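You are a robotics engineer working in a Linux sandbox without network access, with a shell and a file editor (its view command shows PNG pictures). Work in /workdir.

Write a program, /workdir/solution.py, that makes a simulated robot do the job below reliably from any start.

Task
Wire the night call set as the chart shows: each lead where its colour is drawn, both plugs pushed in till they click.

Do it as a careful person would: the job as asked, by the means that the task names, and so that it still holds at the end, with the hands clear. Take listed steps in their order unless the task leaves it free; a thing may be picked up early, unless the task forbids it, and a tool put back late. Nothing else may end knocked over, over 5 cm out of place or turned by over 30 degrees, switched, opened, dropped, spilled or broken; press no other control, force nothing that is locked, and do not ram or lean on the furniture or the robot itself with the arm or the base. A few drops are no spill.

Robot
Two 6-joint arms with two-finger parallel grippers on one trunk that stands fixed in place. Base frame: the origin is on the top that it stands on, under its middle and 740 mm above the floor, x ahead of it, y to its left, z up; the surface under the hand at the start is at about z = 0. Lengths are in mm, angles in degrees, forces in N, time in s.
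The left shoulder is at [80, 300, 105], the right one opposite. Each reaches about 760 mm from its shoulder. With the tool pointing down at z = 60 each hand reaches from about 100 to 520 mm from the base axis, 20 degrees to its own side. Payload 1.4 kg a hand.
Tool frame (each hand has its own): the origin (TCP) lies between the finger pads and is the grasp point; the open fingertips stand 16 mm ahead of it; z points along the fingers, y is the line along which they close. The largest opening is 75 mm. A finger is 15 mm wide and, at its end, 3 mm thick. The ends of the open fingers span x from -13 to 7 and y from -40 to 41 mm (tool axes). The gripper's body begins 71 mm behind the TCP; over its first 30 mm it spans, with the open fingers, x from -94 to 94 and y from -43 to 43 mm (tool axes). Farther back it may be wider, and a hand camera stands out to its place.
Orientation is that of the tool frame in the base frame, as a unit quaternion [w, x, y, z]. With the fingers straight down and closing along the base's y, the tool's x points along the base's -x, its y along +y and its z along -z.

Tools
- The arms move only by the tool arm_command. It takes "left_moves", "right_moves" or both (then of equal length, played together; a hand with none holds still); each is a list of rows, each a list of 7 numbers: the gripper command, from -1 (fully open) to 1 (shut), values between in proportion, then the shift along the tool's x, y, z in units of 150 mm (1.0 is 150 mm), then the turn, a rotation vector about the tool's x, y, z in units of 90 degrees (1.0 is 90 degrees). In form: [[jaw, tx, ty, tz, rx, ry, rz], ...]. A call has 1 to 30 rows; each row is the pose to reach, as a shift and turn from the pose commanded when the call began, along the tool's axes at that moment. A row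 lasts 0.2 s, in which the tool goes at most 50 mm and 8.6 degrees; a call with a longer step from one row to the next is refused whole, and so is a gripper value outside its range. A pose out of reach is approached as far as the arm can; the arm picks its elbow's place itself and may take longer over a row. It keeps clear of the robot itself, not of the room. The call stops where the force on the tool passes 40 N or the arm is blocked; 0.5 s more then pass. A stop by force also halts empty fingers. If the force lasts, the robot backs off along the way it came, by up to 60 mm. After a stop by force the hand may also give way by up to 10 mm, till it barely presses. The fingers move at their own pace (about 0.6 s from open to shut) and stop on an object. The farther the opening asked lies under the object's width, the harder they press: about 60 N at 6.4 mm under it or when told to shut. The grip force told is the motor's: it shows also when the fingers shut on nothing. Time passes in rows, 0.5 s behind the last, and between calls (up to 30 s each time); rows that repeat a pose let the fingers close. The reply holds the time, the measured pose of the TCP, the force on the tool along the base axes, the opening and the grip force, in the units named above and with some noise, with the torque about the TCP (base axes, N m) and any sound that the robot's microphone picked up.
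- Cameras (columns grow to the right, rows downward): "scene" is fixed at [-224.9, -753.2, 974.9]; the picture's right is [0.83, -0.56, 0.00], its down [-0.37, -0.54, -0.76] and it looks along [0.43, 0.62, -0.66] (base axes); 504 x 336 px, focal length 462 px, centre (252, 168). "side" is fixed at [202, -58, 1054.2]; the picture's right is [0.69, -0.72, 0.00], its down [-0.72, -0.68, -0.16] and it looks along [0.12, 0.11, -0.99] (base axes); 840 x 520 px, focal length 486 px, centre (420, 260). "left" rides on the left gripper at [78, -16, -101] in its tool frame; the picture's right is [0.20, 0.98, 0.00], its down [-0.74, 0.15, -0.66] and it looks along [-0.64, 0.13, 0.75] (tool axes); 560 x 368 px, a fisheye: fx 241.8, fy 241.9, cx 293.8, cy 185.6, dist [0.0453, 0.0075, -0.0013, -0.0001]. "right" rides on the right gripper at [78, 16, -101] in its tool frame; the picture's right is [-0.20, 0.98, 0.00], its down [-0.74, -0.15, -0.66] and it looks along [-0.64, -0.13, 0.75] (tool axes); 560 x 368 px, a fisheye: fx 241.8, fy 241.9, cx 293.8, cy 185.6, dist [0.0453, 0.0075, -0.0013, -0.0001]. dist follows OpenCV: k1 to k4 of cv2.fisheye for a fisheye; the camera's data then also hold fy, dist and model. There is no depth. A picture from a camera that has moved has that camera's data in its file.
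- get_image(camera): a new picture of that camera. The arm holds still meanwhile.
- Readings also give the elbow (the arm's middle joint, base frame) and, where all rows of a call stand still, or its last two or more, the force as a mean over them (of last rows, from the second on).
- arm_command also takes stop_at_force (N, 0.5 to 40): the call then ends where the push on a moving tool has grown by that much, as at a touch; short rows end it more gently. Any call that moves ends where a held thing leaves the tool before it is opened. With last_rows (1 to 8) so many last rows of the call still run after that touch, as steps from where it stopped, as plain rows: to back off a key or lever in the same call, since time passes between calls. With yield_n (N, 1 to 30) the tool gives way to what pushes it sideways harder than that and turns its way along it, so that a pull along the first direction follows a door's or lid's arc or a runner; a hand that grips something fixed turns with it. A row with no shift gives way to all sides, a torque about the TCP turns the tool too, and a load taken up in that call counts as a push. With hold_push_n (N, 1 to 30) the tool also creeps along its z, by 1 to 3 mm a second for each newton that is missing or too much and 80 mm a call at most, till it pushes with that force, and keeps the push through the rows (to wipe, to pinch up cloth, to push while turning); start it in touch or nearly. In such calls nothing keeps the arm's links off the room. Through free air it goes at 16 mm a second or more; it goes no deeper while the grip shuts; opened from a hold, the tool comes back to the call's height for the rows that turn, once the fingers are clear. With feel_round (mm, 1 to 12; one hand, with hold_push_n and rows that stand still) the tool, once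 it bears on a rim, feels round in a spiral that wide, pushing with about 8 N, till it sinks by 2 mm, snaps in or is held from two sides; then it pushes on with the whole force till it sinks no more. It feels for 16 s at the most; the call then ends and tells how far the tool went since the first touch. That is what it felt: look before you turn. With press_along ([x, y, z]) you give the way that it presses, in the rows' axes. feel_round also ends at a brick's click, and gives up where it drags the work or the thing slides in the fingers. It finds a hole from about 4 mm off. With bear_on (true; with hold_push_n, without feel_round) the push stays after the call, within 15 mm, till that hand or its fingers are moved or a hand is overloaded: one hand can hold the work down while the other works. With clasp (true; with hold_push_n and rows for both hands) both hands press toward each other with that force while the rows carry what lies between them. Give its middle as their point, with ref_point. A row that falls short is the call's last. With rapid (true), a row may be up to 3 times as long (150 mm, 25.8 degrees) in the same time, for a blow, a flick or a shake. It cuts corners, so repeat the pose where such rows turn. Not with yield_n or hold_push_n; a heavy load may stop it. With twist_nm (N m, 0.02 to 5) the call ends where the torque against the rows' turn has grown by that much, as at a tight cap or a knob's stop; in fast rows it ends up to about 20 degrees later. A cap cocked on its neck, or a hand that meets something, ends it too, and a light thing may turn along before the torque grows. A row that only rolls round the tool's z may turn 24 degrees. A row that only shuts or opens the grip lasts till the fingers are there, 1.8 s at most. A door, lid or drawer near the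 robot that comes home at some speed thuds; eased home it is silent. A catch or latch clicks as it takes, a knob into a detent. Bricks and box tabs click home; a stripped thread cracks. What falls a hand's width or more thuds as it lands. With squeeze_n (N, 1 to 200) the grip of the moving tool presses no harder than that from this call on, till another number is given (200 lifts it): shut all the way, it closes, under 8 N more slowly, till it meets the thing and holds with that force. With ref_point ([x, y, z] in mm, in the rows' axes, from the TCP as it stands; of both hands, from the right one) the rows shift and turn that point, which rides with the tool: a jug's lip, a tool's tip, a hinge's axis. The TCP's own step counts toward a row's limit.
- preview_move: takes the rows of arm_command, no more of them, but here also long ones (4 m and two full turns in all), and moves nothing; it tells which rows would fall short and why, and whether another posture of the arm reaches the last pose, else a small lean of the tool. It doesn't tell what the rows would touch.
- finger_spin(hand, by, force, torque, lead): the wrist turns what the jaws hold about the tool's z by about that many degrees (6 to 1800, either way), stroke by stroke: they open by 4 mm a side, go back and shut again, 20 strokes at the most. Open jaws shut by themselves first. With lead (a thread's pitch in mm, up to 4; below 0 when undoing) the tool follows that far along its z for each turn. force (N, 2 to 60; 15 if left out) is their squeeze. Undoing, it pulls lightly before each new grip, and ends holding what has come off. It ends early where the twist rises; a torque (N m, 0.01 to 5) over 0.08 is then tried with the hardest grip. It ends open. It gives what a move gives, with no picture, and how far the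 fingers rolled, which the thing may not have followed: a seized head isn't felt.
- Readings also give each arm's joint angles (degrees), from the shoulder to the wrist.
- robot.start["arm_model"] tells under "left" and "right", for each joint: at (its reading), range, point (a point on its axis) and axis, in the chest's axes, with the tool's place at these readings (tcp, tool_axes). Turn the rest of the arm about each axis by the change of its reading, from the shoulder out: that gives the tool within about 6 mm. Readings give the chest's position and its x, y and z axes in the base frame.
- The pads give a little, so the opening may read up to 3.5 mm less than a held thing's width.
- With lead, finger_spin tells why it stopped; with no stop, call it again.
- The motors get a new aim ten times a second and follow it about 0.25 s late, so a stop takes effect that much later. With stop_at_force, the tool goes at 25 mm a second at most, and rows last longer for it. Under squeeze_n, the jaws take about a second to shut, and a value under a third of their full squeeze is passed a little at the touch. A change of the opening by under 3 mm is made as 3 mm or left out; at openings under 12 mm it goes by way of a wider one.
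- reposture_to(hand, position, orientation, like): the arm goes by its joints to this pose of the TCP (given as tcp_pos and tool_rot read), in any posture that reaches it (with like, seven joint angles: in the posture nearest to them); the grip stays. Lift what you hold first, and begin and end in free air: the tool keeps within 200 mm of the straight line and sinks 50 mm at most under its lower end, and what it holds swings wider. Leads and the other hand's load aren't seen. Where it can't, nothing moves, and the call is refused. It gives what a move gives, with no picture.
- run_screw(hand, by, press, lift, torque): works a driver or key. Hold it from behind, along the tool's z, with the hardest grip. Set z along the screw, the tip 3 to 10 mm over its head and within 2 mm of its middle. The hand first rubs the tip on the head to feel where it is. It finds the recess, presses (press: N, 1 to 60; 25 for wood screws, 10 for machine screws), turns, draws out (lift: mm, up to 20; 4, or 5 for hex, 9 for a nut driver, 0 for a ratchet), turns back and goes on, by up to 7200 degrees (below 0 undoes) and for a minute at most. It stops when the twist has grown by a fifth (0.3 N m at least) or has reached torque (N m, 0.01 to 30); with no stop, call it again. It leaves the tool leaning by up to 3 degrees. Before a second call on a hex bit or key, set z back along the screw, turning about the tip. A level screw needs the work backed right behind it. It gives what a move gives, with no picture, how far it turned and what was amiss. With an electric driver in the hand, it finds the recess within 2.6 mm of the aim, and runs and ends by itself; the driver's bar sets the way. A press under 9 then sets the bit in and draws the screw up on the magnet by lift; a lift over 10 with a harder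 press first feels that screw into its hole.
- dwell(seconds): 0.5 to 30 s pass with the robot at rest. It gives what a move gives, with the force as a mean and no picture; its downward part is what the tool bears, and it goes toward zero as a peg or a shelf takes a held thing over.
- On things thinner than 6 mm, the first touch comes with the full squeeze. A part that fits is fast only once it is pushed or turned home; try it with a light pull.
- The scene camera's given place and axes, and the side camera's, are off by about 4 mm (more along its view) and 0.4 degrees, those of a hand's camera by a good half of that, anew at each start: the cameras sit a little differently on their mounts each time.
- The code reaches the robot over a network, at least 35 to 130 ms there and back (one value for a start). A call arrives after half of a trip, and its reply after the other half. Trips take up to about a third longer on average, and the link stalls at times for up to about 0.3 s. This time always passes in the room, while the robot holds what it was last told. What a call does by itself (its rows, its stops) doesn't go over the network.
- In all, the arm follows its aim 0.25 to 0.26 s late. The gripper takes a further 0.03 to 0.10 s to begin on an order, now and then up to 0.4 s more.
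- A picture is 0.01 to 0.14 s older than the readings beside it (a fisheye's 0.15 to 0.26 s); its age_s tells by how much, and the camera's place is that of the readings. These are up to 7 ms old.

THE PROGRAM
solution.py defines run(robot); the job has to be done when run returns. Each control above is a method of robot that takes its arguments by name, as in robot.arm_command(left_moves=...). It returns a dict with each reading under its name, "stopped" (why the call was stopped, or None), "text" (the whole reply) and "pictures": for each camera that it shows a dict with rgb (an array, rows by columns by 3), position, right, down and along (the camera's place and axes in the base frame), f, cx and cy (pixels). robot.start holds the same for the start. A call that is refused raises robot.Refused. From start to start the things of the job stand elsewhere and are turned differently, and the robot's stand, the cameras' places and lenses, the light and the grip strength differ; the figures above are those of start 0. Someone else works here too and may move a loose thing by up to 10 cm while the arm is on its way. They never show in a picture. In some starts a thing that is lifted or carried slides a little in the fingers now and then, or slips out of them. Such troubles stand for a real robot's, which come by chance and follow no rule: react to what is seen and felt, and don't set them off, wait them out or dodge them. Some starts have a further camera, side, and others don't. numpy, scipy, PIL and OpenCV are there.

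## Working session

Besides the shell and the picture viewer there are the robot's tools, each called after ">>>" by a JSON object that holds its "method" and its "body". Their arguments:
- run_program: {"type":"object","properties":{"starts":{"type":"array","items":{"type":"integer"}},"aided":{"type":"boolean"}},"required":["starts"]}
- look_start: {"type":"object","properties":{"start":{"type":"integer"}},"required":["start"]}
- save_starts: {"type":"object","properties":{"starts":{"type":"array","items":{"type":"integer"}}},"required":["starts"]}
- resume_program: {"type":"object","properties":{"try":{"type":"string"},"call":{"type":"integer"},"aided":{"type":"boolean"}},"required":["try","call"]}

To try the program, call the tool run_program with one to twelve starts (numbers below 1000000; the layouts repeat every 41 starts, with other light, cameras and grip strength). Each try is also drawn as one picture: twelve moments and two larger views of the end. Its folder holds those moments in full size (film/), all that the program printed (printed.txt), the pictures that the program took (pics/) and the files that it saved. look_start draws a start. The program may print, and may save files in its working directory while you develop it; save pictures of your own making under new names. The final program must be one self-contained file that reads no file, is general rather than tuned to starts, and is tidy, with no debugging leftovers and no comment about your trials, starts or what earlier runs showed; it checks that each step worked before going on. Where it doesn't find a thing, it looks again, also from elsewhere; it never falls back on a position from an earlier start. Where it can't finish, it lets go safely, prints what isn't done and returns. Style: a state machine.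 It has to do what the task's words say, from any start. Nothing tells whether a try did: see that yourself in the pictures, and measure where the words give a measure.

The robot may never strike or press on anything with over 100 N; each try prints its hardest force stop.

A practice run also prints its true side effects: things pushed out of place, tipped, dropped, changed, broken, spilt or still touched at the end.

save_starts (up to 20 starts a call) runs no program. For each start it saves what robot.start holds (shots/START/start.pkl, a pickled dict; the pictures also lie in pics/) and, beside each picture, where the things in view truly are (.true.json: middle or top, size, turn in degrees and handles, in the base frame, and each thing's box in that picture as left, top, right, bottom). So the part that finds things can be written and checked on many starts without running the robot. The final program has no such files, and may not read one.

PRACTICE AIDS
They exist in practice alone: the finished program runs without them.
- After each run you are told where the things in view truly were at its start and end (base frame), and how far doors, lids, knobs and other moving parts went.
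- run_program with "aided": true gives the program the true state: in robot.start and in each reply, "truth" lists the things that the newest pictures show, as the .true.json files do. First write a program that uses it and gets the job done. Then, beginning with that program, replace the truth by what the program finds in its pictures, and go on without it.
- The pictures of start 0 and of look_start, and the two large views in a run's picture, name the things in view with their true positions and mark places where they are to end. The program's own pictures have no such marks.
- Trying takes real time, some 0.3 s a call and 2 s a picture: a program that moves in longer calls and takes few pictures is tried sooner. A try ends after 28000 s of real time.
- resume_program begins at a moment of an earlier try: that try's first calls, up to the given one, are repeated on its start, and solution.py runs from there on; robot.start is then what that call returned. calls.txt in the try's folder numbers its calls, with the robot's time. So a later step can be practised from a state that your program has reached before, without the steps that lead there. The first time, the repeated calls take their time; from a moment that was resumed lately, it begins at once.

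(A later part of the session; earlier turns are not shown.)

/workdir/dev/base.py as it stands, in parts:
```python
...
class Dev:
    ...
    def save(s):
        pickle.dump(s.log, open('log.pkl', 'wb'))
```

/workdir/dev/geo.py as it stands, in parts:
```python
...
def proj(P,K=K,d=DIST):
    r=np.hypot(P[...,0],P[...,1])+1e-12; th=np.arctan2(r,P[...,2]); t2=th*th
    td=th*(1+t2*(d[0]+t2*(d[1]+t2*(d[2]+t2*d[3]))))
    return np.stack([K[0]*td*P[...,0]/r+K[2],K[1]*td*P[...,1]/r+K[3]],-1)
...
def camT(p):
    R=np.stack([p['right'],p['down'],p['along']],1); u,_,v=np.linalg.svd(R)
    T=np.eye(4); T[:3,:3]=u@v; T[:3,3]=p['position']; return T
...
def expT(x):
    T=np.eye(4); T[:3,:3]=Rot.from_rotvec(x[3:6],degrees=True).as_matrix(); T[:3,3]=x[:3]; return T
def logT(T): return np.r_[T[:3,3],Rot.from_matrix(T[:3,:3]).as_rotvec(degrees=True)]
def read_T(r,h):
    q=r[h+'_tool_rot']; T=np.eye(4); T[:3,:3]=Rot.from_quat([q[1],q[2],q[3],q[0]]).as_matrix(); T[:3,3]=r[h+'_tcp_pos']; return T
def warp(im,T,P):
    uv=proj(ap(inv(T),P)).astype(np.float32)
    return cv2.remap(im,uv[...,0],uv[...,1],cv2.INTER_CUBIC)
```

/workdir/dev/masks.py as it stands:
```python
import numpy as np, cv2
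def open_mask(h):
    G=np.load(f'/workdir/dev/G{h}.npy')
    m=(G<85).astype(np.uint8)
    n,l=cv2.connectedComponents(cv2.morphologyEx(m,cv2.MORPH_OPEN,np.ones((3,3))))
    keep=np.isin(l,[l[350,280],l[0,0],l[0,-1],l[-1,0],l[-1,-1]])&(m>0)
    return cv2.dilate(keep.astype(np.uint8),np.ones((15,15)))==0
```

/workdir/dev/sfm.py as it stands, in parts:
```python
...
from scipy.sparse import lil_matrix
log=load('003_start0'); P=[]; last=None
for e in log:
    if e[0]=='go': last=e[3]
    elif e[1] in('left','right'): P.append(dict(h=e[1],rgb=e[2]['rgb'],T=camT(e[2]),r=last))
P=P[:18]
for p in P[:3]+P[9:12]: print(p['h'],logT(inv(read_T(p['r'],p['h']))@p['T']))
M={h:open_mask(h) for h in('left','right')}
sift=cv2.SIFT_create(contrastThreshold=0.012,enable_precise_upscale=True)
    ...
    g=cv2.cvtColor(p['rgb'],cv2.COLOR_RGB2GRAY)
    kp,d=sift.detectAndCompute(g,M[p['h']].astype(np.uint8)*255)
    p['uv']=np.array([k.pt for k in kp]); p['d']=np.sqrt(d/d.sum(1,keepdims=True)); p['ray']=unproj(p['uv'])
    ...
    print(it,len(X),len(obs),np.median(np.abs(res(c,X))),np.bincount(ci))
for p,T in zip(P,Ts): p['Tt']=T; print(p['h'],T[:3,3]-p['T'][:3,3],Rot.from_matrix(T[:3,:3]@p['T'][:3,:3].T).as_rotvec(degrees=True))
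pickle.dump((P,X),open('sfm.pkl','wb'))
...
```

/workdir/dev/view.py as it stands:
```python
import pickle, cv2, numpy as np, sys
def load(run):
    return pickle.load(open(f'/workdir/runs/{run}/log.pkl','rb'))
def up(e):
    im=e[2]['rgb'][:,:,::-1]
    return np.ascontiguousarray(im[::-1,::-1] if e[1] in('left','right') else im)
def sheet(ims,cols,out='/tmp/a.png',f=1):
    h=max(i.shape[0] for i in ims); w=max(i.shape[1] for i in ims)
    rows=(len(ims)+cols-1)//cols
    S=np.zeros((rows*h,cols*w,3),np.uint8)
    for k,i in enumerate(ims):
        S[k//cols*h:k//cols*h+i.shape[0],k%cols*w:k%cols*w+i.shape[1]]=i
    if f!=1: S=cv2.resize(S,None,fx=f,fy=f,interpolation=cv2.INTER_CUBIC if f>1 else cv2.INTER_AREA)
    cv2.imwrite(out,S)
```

View /tmp/a.png

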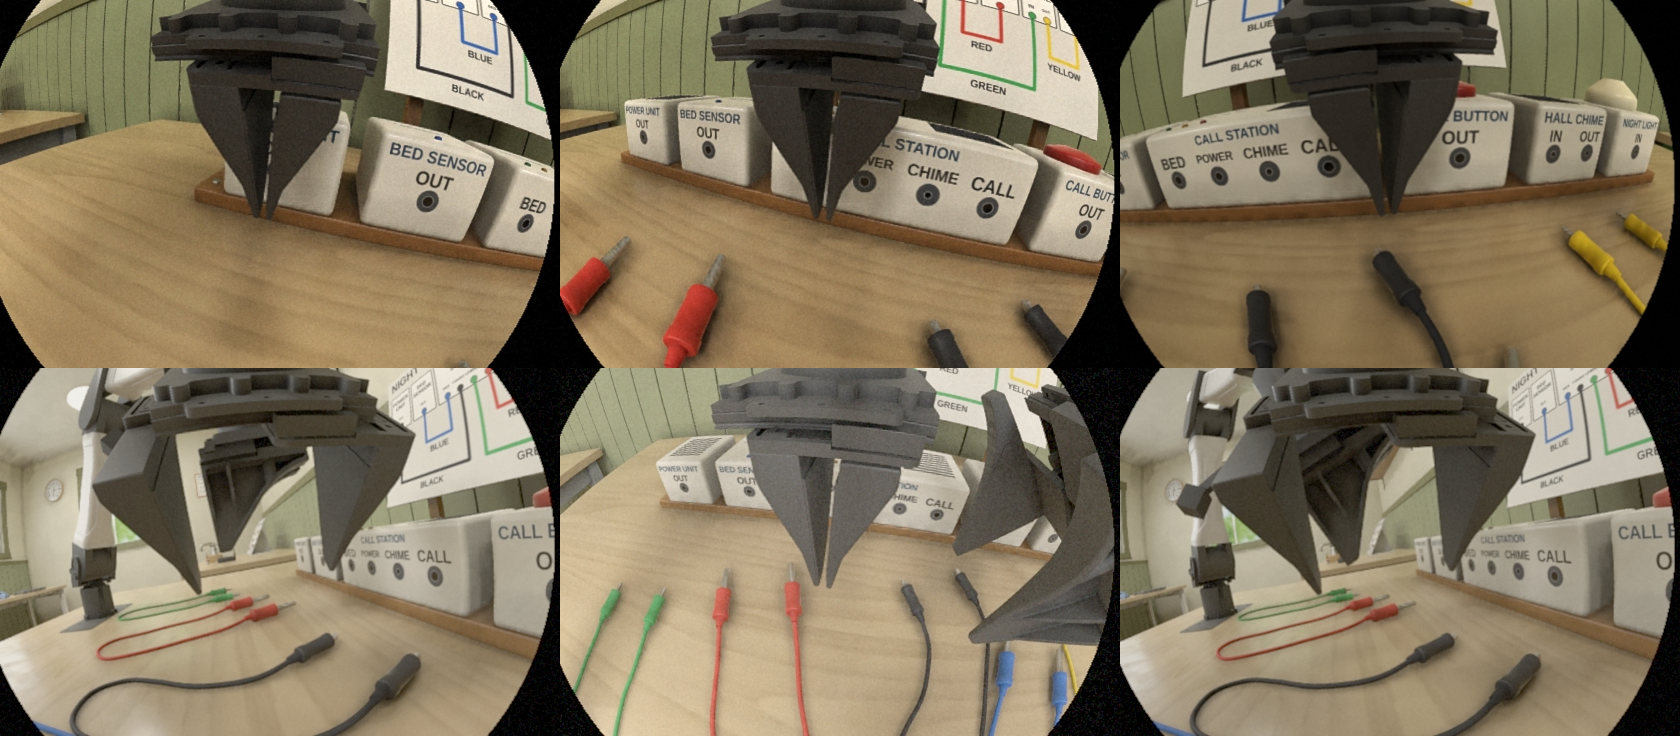

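```bash
cd /workdir/dev; python3 - <<'EOF'
s=open('sfm.py').read()
s=s.replace("""log=load('003_start0'); P=[]; last=None
for e in log:
    if e[0]=='go': last=e[3]
    elif e[1] in('left','right'): P.append(dict(h=e[1],rgb=e[2]['rgb'],T=camT(e[2]),r=last))
P=P[:18]
for p in P[:3]+P[9:12]: print(p['h'],logT(inv(read_T(p['r'],p['h']))@p['T']))
""","""P=[]
for run,n in (('003_start0',18),('004_start0',28)):
  Q=[];prev=None;last=None
  for e in load(run):
    if e[0]=='go': last=e[3]; cmd=e[1]
    elif e[1] in('left','right'): Q.append(dict(h=e[1],rgb=e[2]['rgb'],T=camT(e[2]),r=last,cmd=cmd.get(e[1])))
  P+=Q[:n]
for p in P: p['M']=open_mask(p['h']) if p['r'][p['h']+'_grip_width']>60 else shut_mask(p['h'])
""").replace("M[p['h']].astype","p['M'].astype").replace("print(p['h'],T[:3,3]-p['T'][:3,3],Rot.from_matrix(T[:3,:3]@p['T'][:3,:3].T).as_rotvec(degrees=True))","")
open('sfm.py','w').write(s)
open('masks.py','a').write('''
def shut_mask(h):
    m=np.zeros((368,560),np.uint8)
    poly=[(140,0),(140,65),(180,70),(180,115),(248,228),(282,228),(352,130),(352,85),(388,75),(388,0)]
    cv2.fillPoly(m,[np.array(poly)],1); m=m[::-1,::-1]
    G=np.load(f'/workdir/dev/G{h}.npy'); v=(G<25).astype(np.uint8); v[:,150:420]=0
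    return (cv2.dilate(v,np.ones((15,15)))==0)&(m==0)
''')
EOF
time python3 sfm.py | cut -c1-250
```

```text
0 541 2256 0.13301638291362394 [70 77 84 77 54 71 84 69 39 47 40 59 36 39 52 44 47 24 31 33 47 52 56 60 61 42 40 47 54 52 43 22 19 22 40 35 52 54 55 56 44 42 72 43 36 33]
1 462 1937 0.11965179573963525 [60 63 74 64 49 63 75 61 30 40 37 50 31 34 48 35 44 20 25 29 42 45 48 48 56 34 36 35 49 44 34 17 16 19 35 27 41 42 47 47 41 38 66 34 32 32]
2 1412 3630 0.08805846269410722 [106  94 121 120  83 130 119 129  78  78  63  86  77  70 102  70  81  46  66  57  98  94  87  87  87  63  69  76  88  73  64  40  41  46  73  49  70  85  86  73  71  58 101  66  53  56]
3 1305 3236 0.08040655393183727 [101  87 109 109  77 120 113 114  76  74  53  78  66  63  90  63  70  42  59  52  89  85  81  73  72  54  62  64  74  60  56  36  39  39  67  40  60  76  75  63  67  51  85  59  44  49]
real	1m26.324s
user	1m29.065s
sys	0m1.059s
```

```bash
cd /workdir/dev; cat > model1.py <<'EOF'
from view import *; from geo import *
from scipy.optimize import least_squares
P,X=pickle.load(open('sfm.pkl','rb'))
SY=np.array([315,210,118.5,74.5,30.5,-13.5,-105,-189,-231,-315.])
F=X[(np.abs(X[:,0]-475)<6)&(X[:,2]>35)&(X[:,2]<80)]
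for t in (5,2,1,.7,.7):
    c=F.mean(0); n=np.linalg.svd(F-c)[2][2]; d=(F-c)@n; F=F[np.abs(d-np.median(d))<t]
n=n*np.sign(n[0]); print(c,np.round(n*100,2),len(F))
ey=np.cross([0,0,1],n); ey/=np.linalg.norm(ey); W=np.eye(4); W[:3,:3]=np.stack([n,ey,np.cross(n,ey)],1); W[:3,3]=c-ey*(c@ey+0.7)-W[:3,2]*(c[2]-0.5)
for p in P: p['C']=inv(W)@p['Tt']; p['g']=cv2.cvtColor(p['rgb'],cv2.COLOR_RGB2GRAY).astype(np.float32)
s=3
def grid(y,z,hw,hh,x=0):
    yy,zz=np.meshgrid(y-np.arange(-hw*s,hw*s+1)/s,z-np.arange(-hh*s,hh*s+1)/s); return np.stack([yy*0+x,yy,zz],-1)
def peak(r):
    j,i=np.unravel_index(r.argmax(),r.shape)
    if not(0<i<r.shape[1]-1 and 0<j<r.shape[0]-1): return None
    f=lambda a,b,c:0.5*(a-c)/(a-2*b+c)
    return i+f(*r[j,i-1:i+2])-(r.shape[1]-1)/2,j+f(*r[j-1:j+2,i])-(r.shape[0]-1)/2,r[j,i]
G0=grid(0,0,10,10); disc=cv2.GaussianBlur((np.hypot(G0[...,1],G0[...,2])>8).astype(np.float32),(0,0),1.5)
msk=(np.hypot(G0[...,1],G0[...,2])<10.2).astype(np.float32)
def tri(obs):
    def r(x): return np.concatenate([proj(ap(inv(C),x))-uv for C,uv in obs])
    o=least_squares(r,x0,loss='soft_l1',f_scale=.1); return o.x,np.median(np.abs(o.fun))
S=[]
for y in SY:
    obs=[]; x0=np.array([0,y,40.])
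    for p in P:
        G=grid(y,40,14,14); v=x0-p['C'][:3,3]
        if warp(p['M'].astype(np.float32),p['C'],G).min()<0.9 or v[0]/np.linalg.norm(v)<0.6: continue
        k=peak(cv2.matchTemplate(warp(p['g'],p['C'],G),disc,cv2.TM_CCOEFF_NORMED,mask=msk))
        if k and k[2]>0.8: obs.append((p['C'],proj(ap(inv(p['C']),x0-[0,k[0]/s,k[1]/s]))))
    x,e=tri(obs); print(y,len(obs),x,e); S.append(x)
S=np.array(S); print(np.diff(S[:,1]))
pickle.dump((P,ap(inv(W),X),S),open('m1.pkl','wb'))
EOF
python3 model1.py
```

```text
[474.62  13.22  65.07] [100.    -0.52  -0.4 ] 120
315.0 8 [ -0.18 317.61  40.24] 0.09013354473299273
210.0 14 [ -0.19 213.12  40.49] 0.12770244786820228
118.5 22 [ -0.28 121.55  40.79] 0.1147917195360435
74.5 22 [-0.28 77.49 40.92] 0.08611562784861349
30.5 22 [-0.37 33.5  41.04] 0.08758655788085434
-13.5 20 [ -0.34 -10.53  41.15] 0.1208594413443933
-105.0 20 [  -0.22 -101.61   41.35] 0.1091333520740676
-189.0 14 [  -0.03 -185.9    41.53] 0.11235467734903182
-231.0 13 [  -0.05 -227.85   41.61] 0.13511765880605253
-315.0 7 [  -0.35 -311.7    41.93] 0.07806968068950937
[-104.49  -91.57  -44.06  -44.    -44.03  -91.08  -84.29  -41.95  -83.84]
```

```bash
cd /workdir/dev; cat > model2.py <<'EOF'
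from view import *; from geo import *
from scipy.optimize import least_squares
P,X,S=pickle.load(open('m1.pkl','rb'))
SY=np.array([315,210,118.5,74.5,30.5,-13.5,-105,-189,-231,-315.])
S0=np.stack([SY*0,SY,SY*0+40],1)
o=least_squares(lambda x:np.r_[(ap(expT(x),S)-S0).ravel(),x[4]*100],np.zeros(6)); A=expT(o.x); print(o.x,np.round(o.fun,2)[:-1].reshape(-1,3).T)
for p in P: p['C']=A@p['C']
X=ap(A,X)
s=2
yy,zz=np.meshgrid(360-np.arange(720*s+1)/s,84-np.arange(80*s+1)/s); G=np.stack([yy*0,yy,zz],-1)
def mosaic():
    acc=0;ws=0
    for p in P:
        T=p['C']; g=warp(p['g'],T,G)
        w=cv2.erode((warp(p['M'].astype(np.float32),T,G)>0.99).astype(np.uint8),np.ones((5,5)))
        white=cv2.blur(cv2.morphologyEx(cv2.GaussianBlur(g,(0,0),1),cv2.MORPH_CLOSE,np.ones((41,41))),(21,21))
        v=G-T[:3,3]; d=np.linalg.norm(v,axis=-1); w=w*(np.abs(v[...,0])/d**2*150)**6
        acc=acc+g/np.maximum(white,10)*w; ws=ws+w
    return (acc/(ws+1e-12)).astype(np.float32)
M=mosaic()
np.save('mosaic.npy',M); pickle.dump((P,X),open('m2.pkl','wb'))
cv2.imwrite('/tmp/a.png',np.clip(M*230,0,255).astype(np.uint8))
EOF
python3 model2.py
```

```text
[ 0.23 -2.96 -1.09  0.15 -0.   -0.  ] [[ 0.07  0.06 -0.04 -0.04 -0.14 -0.11  0.    0.18  0.16 -0.15]
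 [-0.46  0.05 -0.02 -0.07 -0.07 -0.1   0.32  0.03  0.08  0.23]
 [-0.02 -0.04  0.02  0.03  0.04  0.03  0.   -0.04 -0.06  0.04]]
```

View /tmp/a.png

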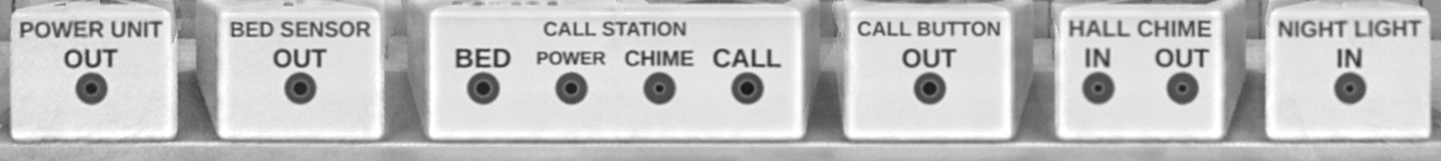

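```bash
cd /workdir/dev; cat > kfit.py <<'EOF'
from view import *; from kin import *
from scipy.optimize import least_squares
P,X=pickle.load(open('m2.pkl','rb'))
s=pickle.load(open('../shots/0/start.pkl','rb'))
k={h:Kin(s['arm_model'][h]) for h in('left','right')}
Mt={h:expT(np.mean([logT(inv(read_T(p['r'],h))@p['T']) for p in P if p['h']==h],0)) for h in k}
for h in k: print(h,logT(Mt[h]))
for p in P:
    h=p['h']; q=np.array(p['r'][h+'_joint angles'])[J]
    p['q']=k[h].ik(p['T']@inv(Mt[h]),q); p['e']=k[h].ik(p['cmd'],q)-p['q']
    T,Jm=k[h].fk(p['q'],True)
    # gravity moment arms: forearm, wrist and hand
    Tc=ap(T,[-45,0,-130]); A=Jm[3:].T
    Jc=Jm[:3].T+np.cross(A,Tc-T[:3,3])*np.pi/180
    p['grav']=-Jc[:,2]*180/np.pi/1000
def model(x,mode):
    W=expT(x[:6]); r=[]; pr=[x[2]/3,x[3]/1,x[4]/1]
    for i,h in enumerate(k):
        y=x[6+24*i:30+24*i]; pr+=list(y[:6]/3)+list(y[6:9]/2)+list(y[9:12]/.3)+list(y[12:18]/(5 if 'g' in mode else 1e-3))+list(y[18:24]/(1 if 'b' in mode else 1e-3))
        for p in P:
            if p['h']!=h: continue
            T=k[h].fk(p['q']+y[:6]+y[12:18]*p['grav']+y[18:24]*np.tanh(p['e']/0.2))
            r.append(logT(inv(T@Mt[h]@expT(y[6:12]))@W@p['C'])/[.4,.4,.4,.1,.1,.1])
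    return np.r_[np.ravel(r),pr]
for mode in ('','g','b','gb'):
    x0=np.zeros(54); x0[0]=475
    o=least_squares(model,x0,args=(mode,)); r=o.fun[:6*len(P)].reshape(-1,6)*[.4,.4,.4,.1,.1,.1]
    print(mode,'rms',r.std(0),'W',o.x[:6]); print(o.x[6:].reshape(2,24))
W=expT(o.x[:6])
for p in P:
    h=p['h']; y=o.x[6:].reshape(2,24)[int(h=='right')]
    if h=='left': print(k[h].ik(W@p['C']@inv(Mt[h]@expT(y[6:12])),p['q'])-p['q'],p['e'],p['grav'])
EOF
time python3 kfit.py
```

```text
left [ 79.03 -16.24 -99.52 -34.36 -27.87  74.7 ]
right [  79.45   17.08 -101.28  -29.47  -36.17   96.81]
 rms [1.05 1.17 0.72 0.23 0.23 0.17] W [471.66  -8.93 -11.6    0.05   1.5   -1.23]
[[ 1.54  0.85  0.95 -2.37 -0.12 -0.85 -0.14  2.63  1.26  0.18  0.11  0.1   0.    0.    0.    0.   -0.    0.   -0.   -0.   -0.    0.   -0.    0.  ]
 [-1.11  1.05  0.81  0.65  0.18  0.1  -0.28 -2.6   2.42  0.5  -0.35 -0.28  0.    0.    0.    0.   -0.   -0.   -0.    0.   -0.    0.   -0.    0.  ]]
g rms [1.   1.12 0.68 0.22 0.21 0.16] W [470.73 -10.54  -9.85  -0.06   1.17  -1.43]
[[ 1.8   0.08  0.23 -2.36 -0.12 -0.8   0.21  1.    2.2   0.05  0.08  0.06 -0.    1.04  2.19  7.15 -4.82  0.   -0.   -0.    0.   -0.   -0.    0.  ]
 [-1.12 -0.81  1.34  0.49  0.41  0.19 -0.85 -4.8   2.23  0.52 -0.37 -0.27  0.    3.28 -1.84 12.92 -7.46 -0.03 -0.    0.   -0.    0.    0.    0.  ]]
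b rms [0.81 1.01 0.73 0.24 0.19 0.13] W [472.96  -8.33  -7.09   0.01   1.04  -1.14]
[[ 1.39  0.91  0.55 -2.09 -0.12 -0.9  -0.28  3.65 -0.57 -0.21  0.    0.02 -0.    0.    0.    0.    0.    0.   -0.19 -0.03 -0.01  0.   -0.08 -0.03]
 [-1.05  0.99  0.45  0.97  0.51  0.09  0.38 -1.04  1.4   0.3  -0.08 -0.09  0.    0.   -0.    0.    0.   -0.   -0.19  0.08  0.01  0.16 -0.08 -0.  ]]
gb rms [0.76 0.99 0.73 0.22 0.17 0.12] W [471.38  -9.96  -6.24  -0.12   0.87  -1.32]
[[ 1.62  0.21 -0.4  -2.07 -0.2  -0.84  0.05  1.75  0.18 -0.33  0.01  0.01  0.    1.07  3.03  7.44  0.08  0.01 -0.18 -0.07 -0.   -0.01 -0.08 -0.03]
 [-1.1  -0.63  1.08  0.88  0.72  0.13 -0.19 -3.18  0.51  0.39 -0.11 -0.09 -0.    3.06 -2.14  8.48 -4.13 -0.03 -0.18  0.02 -0.03  0.14 -0.06 -0.02]]
[ 1.74  0.47  0.45 -1.76 -0.24 -0.86] [-0.22  0.51  0.67 -0.86  0.43 -0.29] [-0.    0.29  0.3   0.06  0.   -0.  ]
[ 1.39  0.43  0.38 -1.49 -0.35 -0.96] [ 0.31  0.52 -0.73  0.25  0.5   0.31] [-0.    0.3   0.3   0.05 -0.   -0.  ]
[ 1.4   0.48  0.33 -1.53 -0.41 -0.97] [ 0.21  0.63 -1.06  0.78  0.42  0.2 ] [-0.    0.33  0.29  0.05 -0.01 -0.  ]
[ 1.48  0.6   0.3  -1.57 -0.29 -0.84] [ 0.23  0.92 -1.02  0.56  0.43  0.18] [-0.    0.37  0.29  0.05 -0.01 -0.  ]
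[ 1.5   0.73  0.42 -1.85 -0.17 -0.8 ] [ 0.3   1.01 -0.97  0.43  0.47  0.24] [-0.    0.42  0.29  0.04 -0.01 -0.  ]
[ 1.75  0.68  0.44 -1.82 -0.2  -0.84] [-0.19  0.56  0.05 -0.15 -0.5  -0.48] [-0.    0.44  0.27  0.03 -0.01 -0.  ]
[ 1.74  0.75  0.18 -1.53 -0.19 -0.85] [-0.41 -0.53 -0.16 -0.07 -0.62 -0.66] [-0.    0.39  0.28  0.03 -0.01 -0.  ]
[ 1.72  0.6   0.37 -1.69 -0.1  -0.88] [-0.25 -0.44  0.1  -0.41 -0.54 -0.49] [-0.    0.35  0.29  0.04 -0.   -0.  ]
[ 1.64  0.59  0.58 -1.92 -0.22 -0.93] [-0.15 -0.67  0.36 -0.5  -0.55 -0.31] [-0.    0.34  0.29  0.04 -0.   -0.  ]
[ 1.97  0.62  0.65 -2.09  0.1  -0.52] [-0.44  0.59 -0.21 -0.97 -0.81 -0.58] [-0.    0.34  0.28  0.04  0.   -0.  ]
[ 1.65  0.74  0.43 -1.85 -0.08 -0.47] [ 0.41 -0.82  0.46 -0.31  0.67  0.51] [-0.    0.34  0.28  0.05 -0.   -0.  ]
[ 1.37  0.57  0.42 -1.47 -0.02 -0.78] [ 0.19 -0.26 -0.24 -0.12 -0.49 -0.46] [-0.    0.34  0.28  0.05  0.   -0.  ]
[ 1.36  0.5   0.44 -1.6  -0.43 -1.05] [ 0.46  0.92 -1.06  0.75  0.69  0.48] [-0.    0.35  0.28  0.04 -0.01 -0.  ]
[ 1.43  0.46  0.53 -1.64 -0.16 -0.89] [ 0.33  0.9  -0.95  0.12 -0.41 -0.47] [-0.    0.37  0.29  0.05 -0.   -0.  ]
[ 1.46  0.55  0.56 -1.85 -0.29 -0.84] [ 0.28  0.79 -0.8   0.56  0.26  0.32] [-0.    0.4   0.28  0.04 -0.01 -0.  ]
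[ 1.43  0.62  0.46 -1.7  -0.19 -0.86] [ 0.29  0.63 -0.72 -0.07 -0.38 -0.19] [-0.    0.42  0.29  0.04 -0.01 -0.  ]
[ 1.45  0.72  0.45 -1.85 -0.27 -0.91] [ 0.22  1.17 -1.41  0.72  0.43  0.29] [-0.    0.46  0.28  0.03 -0.01 -0.  ]
[ 1.47  0.9   0.21 -1.64 -0.13 -0.75] [ 0.42  1.05 -1.03  0.6  -0.35 -0.34] [-0.    0.49  0.29  0.04 -0.01 -0.  ]
[ 1.85  0.34  0.5  -2.47  0.16 -0.8 ] [-0.24  3.93 -6.89  3.97 -0.47 -0.37] [ 0.    0.49  0.26  0.02 -0.   -0.  ]
[ 1.82  0.66  0.64 -2.12 -0.22 -0.86] [-0.01 -1.17 -0.28 -0.07  0.39  0.47] [-0.    0.43  0.26  0.01 -0.01 -0.  ]
[ 1.77  0.58  0.67 -2.03 -0.07 -0.85] [-0.27 -0.96  0.99 -1.03 -0.3  -0.39] [ 0.    0.39  0.27  0.02 -0.   -0.  ]
[ 1.77  0.83  0.11 -1.6  -0.27 -0.86] [-0.66 -0.56 -0.19  0.89  0.08 -0.07] [-0.    0.35  0.27  0.02 -0.   -0.  ]
[ 1.67  0.64  0.66 -2.06 -0.38 -0.9 ] [-0.75 -0.5   0.41 -0.51 -0.66 -0.82] [ 0.    0.34  0.27  0.02  0.   -0.  ]
real	0m6.450s
user	0m8.322s
sys	0m0.068s
```

```bash
cd /workdir/dev; cat > table.py <<'EOF'
from view import *; from geo import *
from scipy.optimize import minimize
P,X=pickle.load(open('m2.pkl','rb'))
def score(z0,pitch,xr,plane='t'):
    yy,xx=np.meshgrid(np.arange(400,-400,-1.),np.arange(*xr,1.)); G=np.stack([xx,yy,z0+pitch*xx],-1)
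    S=0;W=0;S2=0;W2=0
    for p in P:
        uv=proj(ap(inv(p['C']),G)).astype(np.float32)
        g=cv2.remap(p['l'],uv[...,0],uv[...,1],cv2.INTER_LINEAR); w=cv2.remap(p['w'],uv[...,0],uv[...,1],cv2.INTER_LINEAR)
        g=np.clip(cv2.GaussianBlur(g,(0,0),0.8)-cv2.GaussianBlur(g,(0,0),4),-.04,.04)
        w=cv2.erode(w,np.ones((9,9)))*(np.linalg.norm(G-p['C'][:3,3],axis=-1)<220)
        S=S+g*w;S2=S2+(g*w)**2;W=W+w;W2=W2+w*w*g*g*0
    m=W>2
    return ((S**2-S2)[m]/(W[m]-1)).sum()/S2[m].sum()
for p in P:
    p['l']=np.log(p['g']+5); r=p['rgb'].astype(float)+1
    a=cv2.blur(r[...,1]/r[...,0],(3,3)); b=cv2.blur(r[...,2]/r[...,0],(3,3))
    p['w']=(p['M']&(abs(a-0.79)<0.07)&(abs(b-0.52)<0.1)&(p['g']>70)).astype(np.float32)
for xr in ((-50,-20),(-80,-50),(-110,-80),(-140,-110)):
    zs=np.arange(-3,6.1,1); sc=np.array([score(z,0,xr) for z in zs]); i=sc.argmax(); c=np.polyfit(zs[max(i-1,0):i+2],sc[max(i-1,0):i+2],2)
    print(xr,sc,-c[1]/2/c[0])
EOF
time python3 table.py
```

```text
(-50, -20) [0.66 0.67 0.67 0.66 0.64 0.62 0.58 0.54 0.51 0.48] -1.386367104890235
(-80, -50) [0.78 0.8  0.81 0.8  0.77 0.73 0.68 0.61 0.54 0.47] -1.0456494065364537
(-110, -80) [0.67 0.68 0.69 0.7  0.69 0.68 0.66 0.63 0.6  0.57] -0.33214080308717825
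(-140, -110) [0.61 0.62 0.63 0.63 0.63 0.61 0.59 0.57 0.55 0.52] -0.5994712276006376
real	0m3.247s
user	0m3.030s
sys	0m0.320s
```

```bash
cd /workdir/dev; cat > plugs1.py <<'EOF'
from view import *; from geo import *
P,X=pickle.load(open('m2.pkl','rb'))
pl=[('black',380,11,6,22),('black',406,-52,6,22),('red',370,126,7.5,19),('yellow',401,-171,6,3),('blue',325,-81,7.5,-18)]
ims=[]
for nm,x,y,z,a in pl:
    c=np.array([x-475,y,z-1]); d=np.array([np.cos(np.radians(a)),np.sin(np.radians(a)),0])
    cand=[]
    for p in P:
        v=c-p['C'][:3,3]; L=np.linalg.norm(v); s=np.linalg.norm(np.cross(v/L,d))
        pts=c+np.linspace(-40,40,9)[:,None]*d
        if warp(p['M'].astype(np.float32),p['C'],pts[None]).min()>0.9: cand.append((s/L,id(p),p))
    cand.sort(reverse=True)
    for _,_,p in cand[:3]:
        v=c-p['C'][:3,3]; n=np.cross(v,d); n/=np.linalg.norm(n)
        u,w=np.meshgrid(np.arange(-45,45,1/6),np.arange(-14,14,1/6))
        im=np.ascontiguousarray(warp(p['rgb'],p['C'],c+u[...,None]*d+w[...,None]*n)[...,::-1]); im=(255*(im/255.)**.7).astype(np.uint8)
        for k in range(-40,41,10): cv2.line(im,((k+45)*6,0),((k+45)*6,10 if k else 20),(255,0,0))
        ims.append(im)
sheet(ims,3)
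EOF
python3 plugs1.py
```

```text
(no output)
```

View /tmp/a.png

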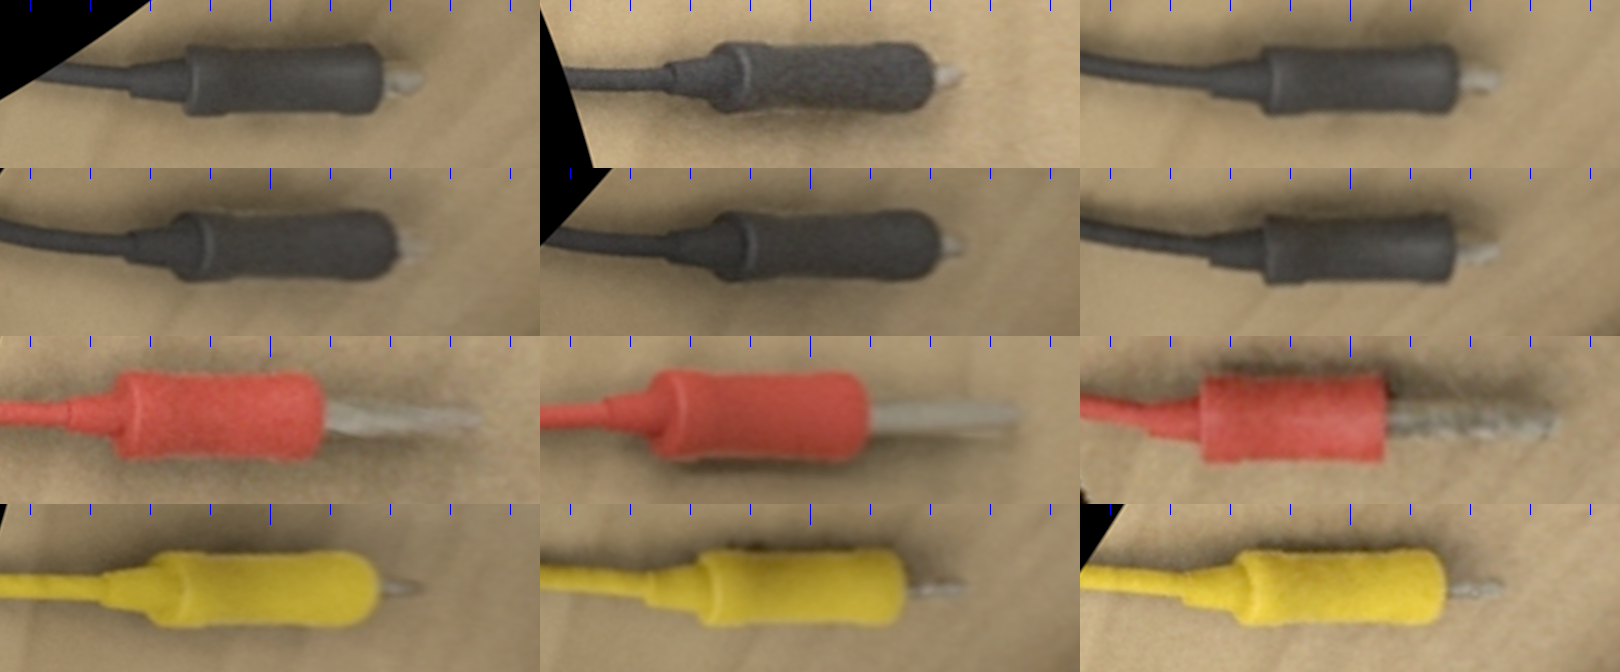

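```bash
cd /workdir/dev; python3 -c "
from view import *; from kin import *
s=pickle.load(open('../shots/0/start.pkl','rb'))
k={h:Kin(s['arm_model'][h]) for h in('left','right')}
for h in k:
  E=[];TAU=[]
  for e in load('003_start0')+load('004_start0'):
    if e[0]!='go' or h not in e[1]: continue
    G=e[1][h]; q=np.array(e[3][h+'_joint angles'])[J]; M=read_T(e[3],h)
    qm=k[h].ik(M,q); qc=k[h].ik(G,q); T,Jm=k[h].fk(qm,True)
    tau=Jm[:3].T@np.array(e[3][h+'_ft_force'])*180/np.pi/1000+Jm[3:].T@np.array(e[3][h+'_ft_torque'])
    if abs(qc-qm).max()<2.5: E.append(qc-qm);TAU.append(tau)
    else: print('short',G[:3,3],q,qc,tau)
  E=np.array(E);TAU=np.array(TAU)
  for j in range(6):
    c=np.polyfit(E[:,j],TAU[:,j],1); print(h,j,'kp',c[0]*180/np.pi,'off deg',c[1]/c[0],'rms',np.std(np.polyval(c,E[:,j])-TAU[:,j]),'e range',np.percentile(E[:,j],[10,90]))
  if h=='left':
    for e,t in list(zip(E,TAU))[-22:]: print(e,t)
print(k['left'].rng)
"

```

```text
short [400. -60.  60.] [45.9 63.8 19.5 87.4 96.3 35.6] [45.66 67.65 12.97 91.23 95.81 35.24] [ 0.28 -1.05 -0.95 -0.75 -0.06  0.15]
left 0 kp -53.40550269326671 off deg 0.017317669289363347 rms 0.24413293242060982 e range [-0.39  0.35]
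left 1 kp 32.80058753257427 off deg 0.022950033112437512 rms 0.6113597304529546 e range [-0.67  0.87]
left 2 kp -111.73791632235253 off deg -0.024877263006066686 rms 0.9026182320701248 e range [-0.94  0.7 ]
left 3 kp 63.74307067075588 off deg 0.27602758741967187 rms 0.9102006246989601 e range [-0.57  0.67]
left 4 kp 5.200754788690698 off deg -0.18690686948386892 rms 0.1577814658951251 e range [-0.55  0.48]
left 5 kp -12.89525143332517 off deg 0.14733042025969798 rms 0.12284852383466188 e range [-0.43  0.43]
[-0.4   0.33  0.21 -0.47 -0.43 -0.3 ] [ 0.13 -0.42 -0.03  0.24 -0.02  0.02]
[-0.38  0.27  0.04 -0.24 -0.42 -0.29] [ 0.49 -0.15  0.11  0.16 -0.21  0.12]
[-0.38  0.2  -0.11 -0.02 -0.42 -0.29] [ 0.25 -0.16  0.21  0.28 -0.04  0.06]
[-0.38  0.13 -0.27  0.21 -0.42 -0.29] [ 0.28  0.05  0.29  0.19 -0.1   0.07]
[-0.39  0.04 -0.63  0.66 -0.42 -0.3 ] [ 0.03  0.43  0.55  0.18 -0.01  0.05]
[-0.33 -0.01 -0.94  0.81 -0.34 -0.27] [ 0.14  0.84  1.25  0.54 -0.11  0.05]
[-0.18 -0.18 -0.84  0.77 -0.24 -0.14] [ 0.39  1.1   1.41  0.52 -0.19  0.07]
[-0.18 -0.06 -0.53  0.34 -0.24 -0.14] [ 0.37  0.41  0.6   0.23 -0.13  0.1 ]
[-0.19  0.04 -0.18 -0.11 -0.24 -0.15] [-0.05  0.3   0.59  0.33  0.07 -0.01]
[-0.3   0.21  0.08 -0.34 -0.46 -0.2 ] [ 0.25 -0.11  0.38  0.44 -0.08  0.04]
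[-0.27  0.34  0.42 -0.43 -0.33 -0.18] [ 0.2  -0.19 -0.04  0.12 -0.07  0.04]
[-0.26  0.52  0.36 -0.41 -0.36 -0.15] [ 0.34 -0.72 -0.8  -0.24 -0.1   0.08]
[-0.36  0.4   0.39 -0.33 -0.4  -0.25] [ 0.51 -0.86 -0.89 -0.24 -0.2   0.06]
[-0.38  0.28  0.41 -0.39 -0.48 -0.26] [ 0.35 -0.48 -0.61 -0.19 -0.12  0.15]
[-0.23  0.28  0.21 -0.18 -0.42 -0.12] [ 0.2  -0.32 -0.09  0.17 -0.08  0.06]
[-0.29  0.13  0.43 -0.36 -0.41 -0.19] [ 0.55 -0.26 -0.21 -0.02 -0.22  0.13]
[-0.27  0.08  0.48 -0.33 -0.29 -0.19] [ 0.32 -0.47 -0.6  -0.2  -0.12  0.1 ]
[-0.26 -0.16  0.7  -0.55 -0.34 -0.19] [ 0.41  0.01  0.31  0.27 -0.16  0.07]
[ 0.03  0.09  0.37 -0.3  -0.12  0.18] [ 0.23 -0.48 -0.7  -0.3  -0.1   0.05]
[ 0.16  0.21  0.23 -0.26 -0.04  0.41] [-0.23  0.07  0.36  0.29  0.14 -0.03]
[ 0.39  0.31  0.07 -0.19  0.03  0.52] [-0.27 -0.23 -0.42 -0.18  0.16 -0.09]
[ 0.3   0.46 -0.11 -0.13  0.12  0.52] [-0.34 -0.06  0.21  0.23  0.14 -0.12]
short [400.  60.  60.] [46.1 62.6 23.1 84.9 96.3 35.5] [45.65 67.4  13.49 90.96 95.81 35.24] [-0.1   1.16  1.69  1.83  0.08 -0.18]
right 0 kp -45.1415215845224 off deg 0.12223673641751318 rms 0.31405160643030033 e range [-0.55  0.32]
right 1 kp 47.22285025084255 off deg 0.1835374151911635 rms 0.47600918903340617 e range [-0.97  0.77]
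right 2 kp -127.93615894674106 off deg -0.015348140005698748 rms 0.9436279068398624 e range [-0.99  0.92]
right 3 kp 75.14250179231342 off deg 0.10447717273870681 rms 1.2775491113605646 e range [-0.59  0.71]
right 4 kp -2.831007262491719 off deg 0.2539424287611313 rms 0.15777470942130833 e range [-0.61  0.46]
right 5 kp -10.055584390004318 off deg 0.22838416160258912 rms 0.15915848450711376 e range [-0.62  0.48]
[[-148.  173.]
 [ -88.  118.]
 [   2.  175.]
 [ -88.   88.]
 [   2.  178.]
 [-118.  118.]]
```

```bash
cd /workdir/dev; python3 -c "
from view import *; from kin import *
s=pickle.load(open('../shots/0/start.pkl','rb'))
k={h:Kin(s['arm_model'][h]) for h in('left','right')}
for h in k:
 for lam in (0.001,.1,.2,.3,.5,1,3,10):
  A=[];B=[]
  for e in load('003_start0')+load('004_start0'):
    if e[0]!='go' or h not in e[1]: continue
    G=e[1][h]; q=np.array(e[3][h+'_joint angles'])[J]; M=read_T(e[3],h)
    qm=k[h].ik(M,q); qc=k[h].ik(G,q); T,Jm=k[h].fk(qm,True)
    if abs(qc-qm).max()>2.5: continue
    Jm[:3]*=180/np.pi/1000
    W=np.linalg.solve(Jm@Jm.T+np.diag([0,0,0,lam,lam,lam])**2,Jm)
    A.append(np.c_[W*np.radians(qc-qm),W][:3]);B.append(e[3][h+'_ft_force'])
  A=np.vstack(A);B=np.concatenate(B); x=np.linalg.lstsq(A,B,rcond=None)[0]
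  print(h,lam,x,np.std(A@x-B))
"

```

```text
left 0.001 [-36.95 -59.37 -31.43  -6.37 -16.08  -8.27  -2.55  -0.6   -0.6   -0.62   1.18   2.38] 1.2571049002775563
left 0.1 [-39.13 -62.73 -33.16  -8.53 -12.73 -19.25   6.53   1.85   1.82   1.82  -1.44  -6.68] 1.2611403361234335
left 0.2 [-50.78 -69.87 -36.52 -14.72  -4.42 -25.95   8.17   4.01   3.7    4.    -2.05  -8.74] 1.2504252297217107
left 0.3 [-57.52 -74.14 -41.24 -20.07  -3.28 -24.18   4.17   4.22   3.47   4.3   -1.    -4.93] 1.2624930967340744
left 0.5 [-58.62 -75.82 -59.56 -27.36 -56.77 -17.39   1.13   3.96   2.22   4.3   -0.33  -1.76] 1.346875326909637
left 1 [ -65.23  -69.91 -115.25  -38.31  -85.98  -43.19   -0.07    3.43   -0.5     4.38    0.48    0.07] 1.5288423372000683
left 3 [ -86.55  -52.72 -201.7   -67.82   -4.96   37.4     1.17    1.77   -1.94    2.3    -0.21   -6.31] 1.673947413898535
left 10 [ -89.95  -47.87 -218.73  -74.53    3.57  142.46    0.39    1.17   -1.58    1.33   -1.16   -7.64] 1.6802856429879744
right 0.001 [-37.31 -57.2  -26.38  11.02  34.08  -9.11  -0.44  -0.12  -0.12  -0.08  -0.74   0.71] 1.5889650771166395
right 0.1 [-33.06 -57.32 -30.25   9.09  52.25 -12.62  -0.89  -0.3   -0.29  -0.27  -0.85   1.24] 1.5453946060791275
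right 0.2 [-29.13 -55.95 -40.96   6.44  80.53 -16.95  -2.66  -0.52  -0.46  -0.5   -0.66   3.12] 1.4747679395840834
right 0.3 [-29.3  -53.26 -55.6    4.68  78.54 -12.83  -2.93  -0.65  -0.51  -0.66  -0.65   3.51] 1.4569079679856112
right 0.5 [-37.9  -47.33 -86.77   0.13   4.46   3.57  -2.49  -0.54  -0.27  -0.58  -0.71   3.26] 1.5286882533040924
right 1 [ -40.63  -36.19 -150.31  -12.36   -8.13   -7.79   -2.05   -0.37    0.09   -0.47    0.18    3.76] 1.6489402144138987
right 3 [ -53.16  -25.68 -222.53  -26.04   79.27  130.43   -0.64   -0.18    0.24   -0.33   -1.61   -0.39] 1.7342276254987807
right 10 [ -50.2   -22.73 -237.4   -30.5    64.92  178.57   -0.99   -0.51    0.75   -0.9    -2.6    -1.99] 1.7223011273313689
```

```bash
cd /workdir/dev; cat > fing.py <<'EOF'
exec(open('kfit.py').read().split("for mode in")[0])
x0=np.zeros(54); x0[0]=475
o=least_squares(model,x0,args=('',)); Y=dict(zip(k,o.x[6:].reshape(2,24)))
last=None;L=[]
for e in load('004_start0'):
    if e[0]=='go': last=e[3]
    else: L.append((e,last))
def tool(h,r): return k[h].fk(k[h].ik(read_T(r,h),np.array(r[h+'_joint angles'])[J])+Y[h][:6])
ims=[]
for e,r in (L[-3],L[-1]):
    C=inv(tool('left',r))@tool('right',r)@Mt['right']@expT(Y['right'][6:12]); print(C[:3,3])
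    s=5; xx,zz=np.meshgrid(np.arange(40,-70,-1/s),np.arange(-80,30,1/s))
    im=np.ascontiguousarray(warp(e[2]['rgb'],C,np.stack([xx,xx*0-3,zz],-1))[...,::-1]); im=(255*(im/255.)**.5).astype(np.uint8)
    for v in range(-60,40,10): cv2.line(im,((40-v)*s,0),((40-v)*s,550),(0,0,255) if v==0 else (200,200,0))
    for v in range(-70,30,10): cv2.line(im,(0,(v+80)*s),(550,(v+80)*s),(0,0,255) if v==0 else (200,200,0))
    ims.append(im)
G=np.load('/tmp/Gleft.npy'); g=np.median(G,0)[::-1,::-1][40:260,100:450]
g=cv2.cvtColor(cv2.resize(np.clip(g*2.2,0,255).astype(np.uint8),None,fx=2.5,fy=2.5,interpolation=cv2.INTER_CUBIC),8)
cv2.imwrite('/tmp/a.png',np.hstack(ims+[g]))
EOF
python3 fing.py
```

```text
left [ 79.03 -16.24 -99.52 -34.36 -27.87  74.7 ]
right [  79.45   17.08 -101.28  -29.47  -36.17   96.81]
[  -7.52 -229.71   12.56]
[  -6.16 -207.84    4.03]
```

View /tmp/a.png

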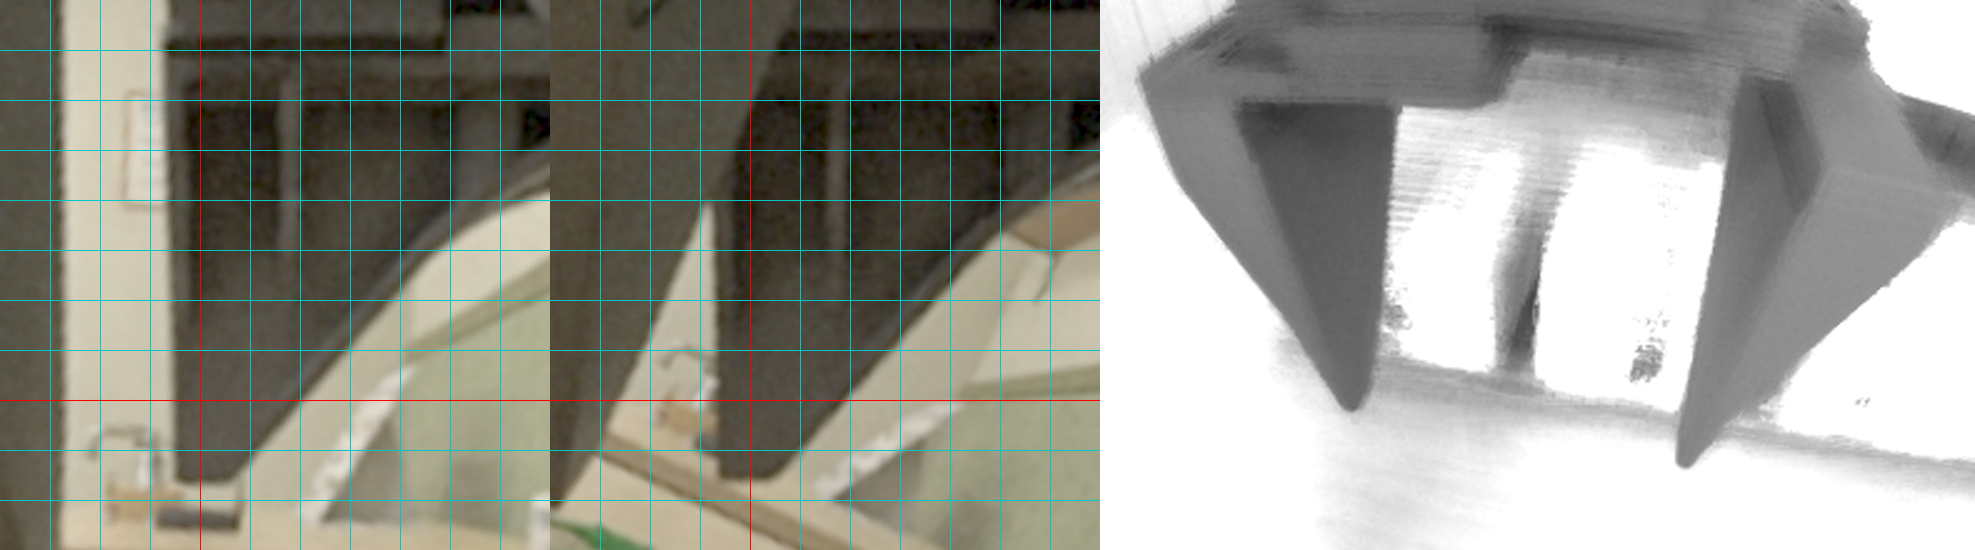

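```bash
cd /workdir/dev; cat > mktemplate.py <<'EOF'
import numpy as np, cv2, base64, textwrap
M=np.load('mosaic.npy')   # 2 px/mm, col0 = y 360, row0 = z 84 (sockets at z 40)
SY=np.array([315,210,118.5,74.5,30.5,-13.5,-105,-189,-231,-315.])
yy,zz=np.meshgrid(360-np.arange(M.shape[1])/2,84-np.arange(M.shape[0])/2)
faces=[(315,38.5),(210,38.5),(52.5,90),(-105,38.5),(-210,38.5),(-315,38.5)]
inside=np.any([np.abs(yy-c)<w for c,w in faces],0)&(zz<76.5)&(zz>29)
ink=np.clip((0.95-M)/0.65,0,1)*inside
core=cv2.dilate((ink>0.35).astype(np.uint8),np.ones((5,5)))
ink=cv2.GaussianBlur((ink*core).astype(np.float32),(0,0),0.5)
T=ink[12:109:2,::2]  # z 78..30, y 360..-360
print(T.shape)
Q=np.round(T*7).astype(np.uint8)
import zlib, lzma
raw=lzma.compress(Q.tobytes(),format=lzma.FORMAT_ALONE); z=zlib.compress(Q.tobytes(),9); print(len(raw),len(z))
open('template.txt','w').write('\n'.join(textwrap.wrap(base64.b64encode(z).decode(),116)))
cv2.imwrite('/tmp/a.png',cv2.resize(255-Q*36,None,fx=2.5,fy=2.5,interpolation=cv2.INTER_CUBIC))
print(np.round((Q>1).sum(1)))
EOF
python3 mktemplate.py; wc template.txt
```

```text
(49, 721)
3212 3575
[  0   0   0   0  77 289 298 226 273 267 260 298 171   1   0   0   0   0
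  67 152 200 156 158 167 147 159 188 125   2   0  51  94 117 135 144 156
 163 164 165 164 161 156 145 135 116  86  43   0   0]
  41   42 4809 template.txt
```

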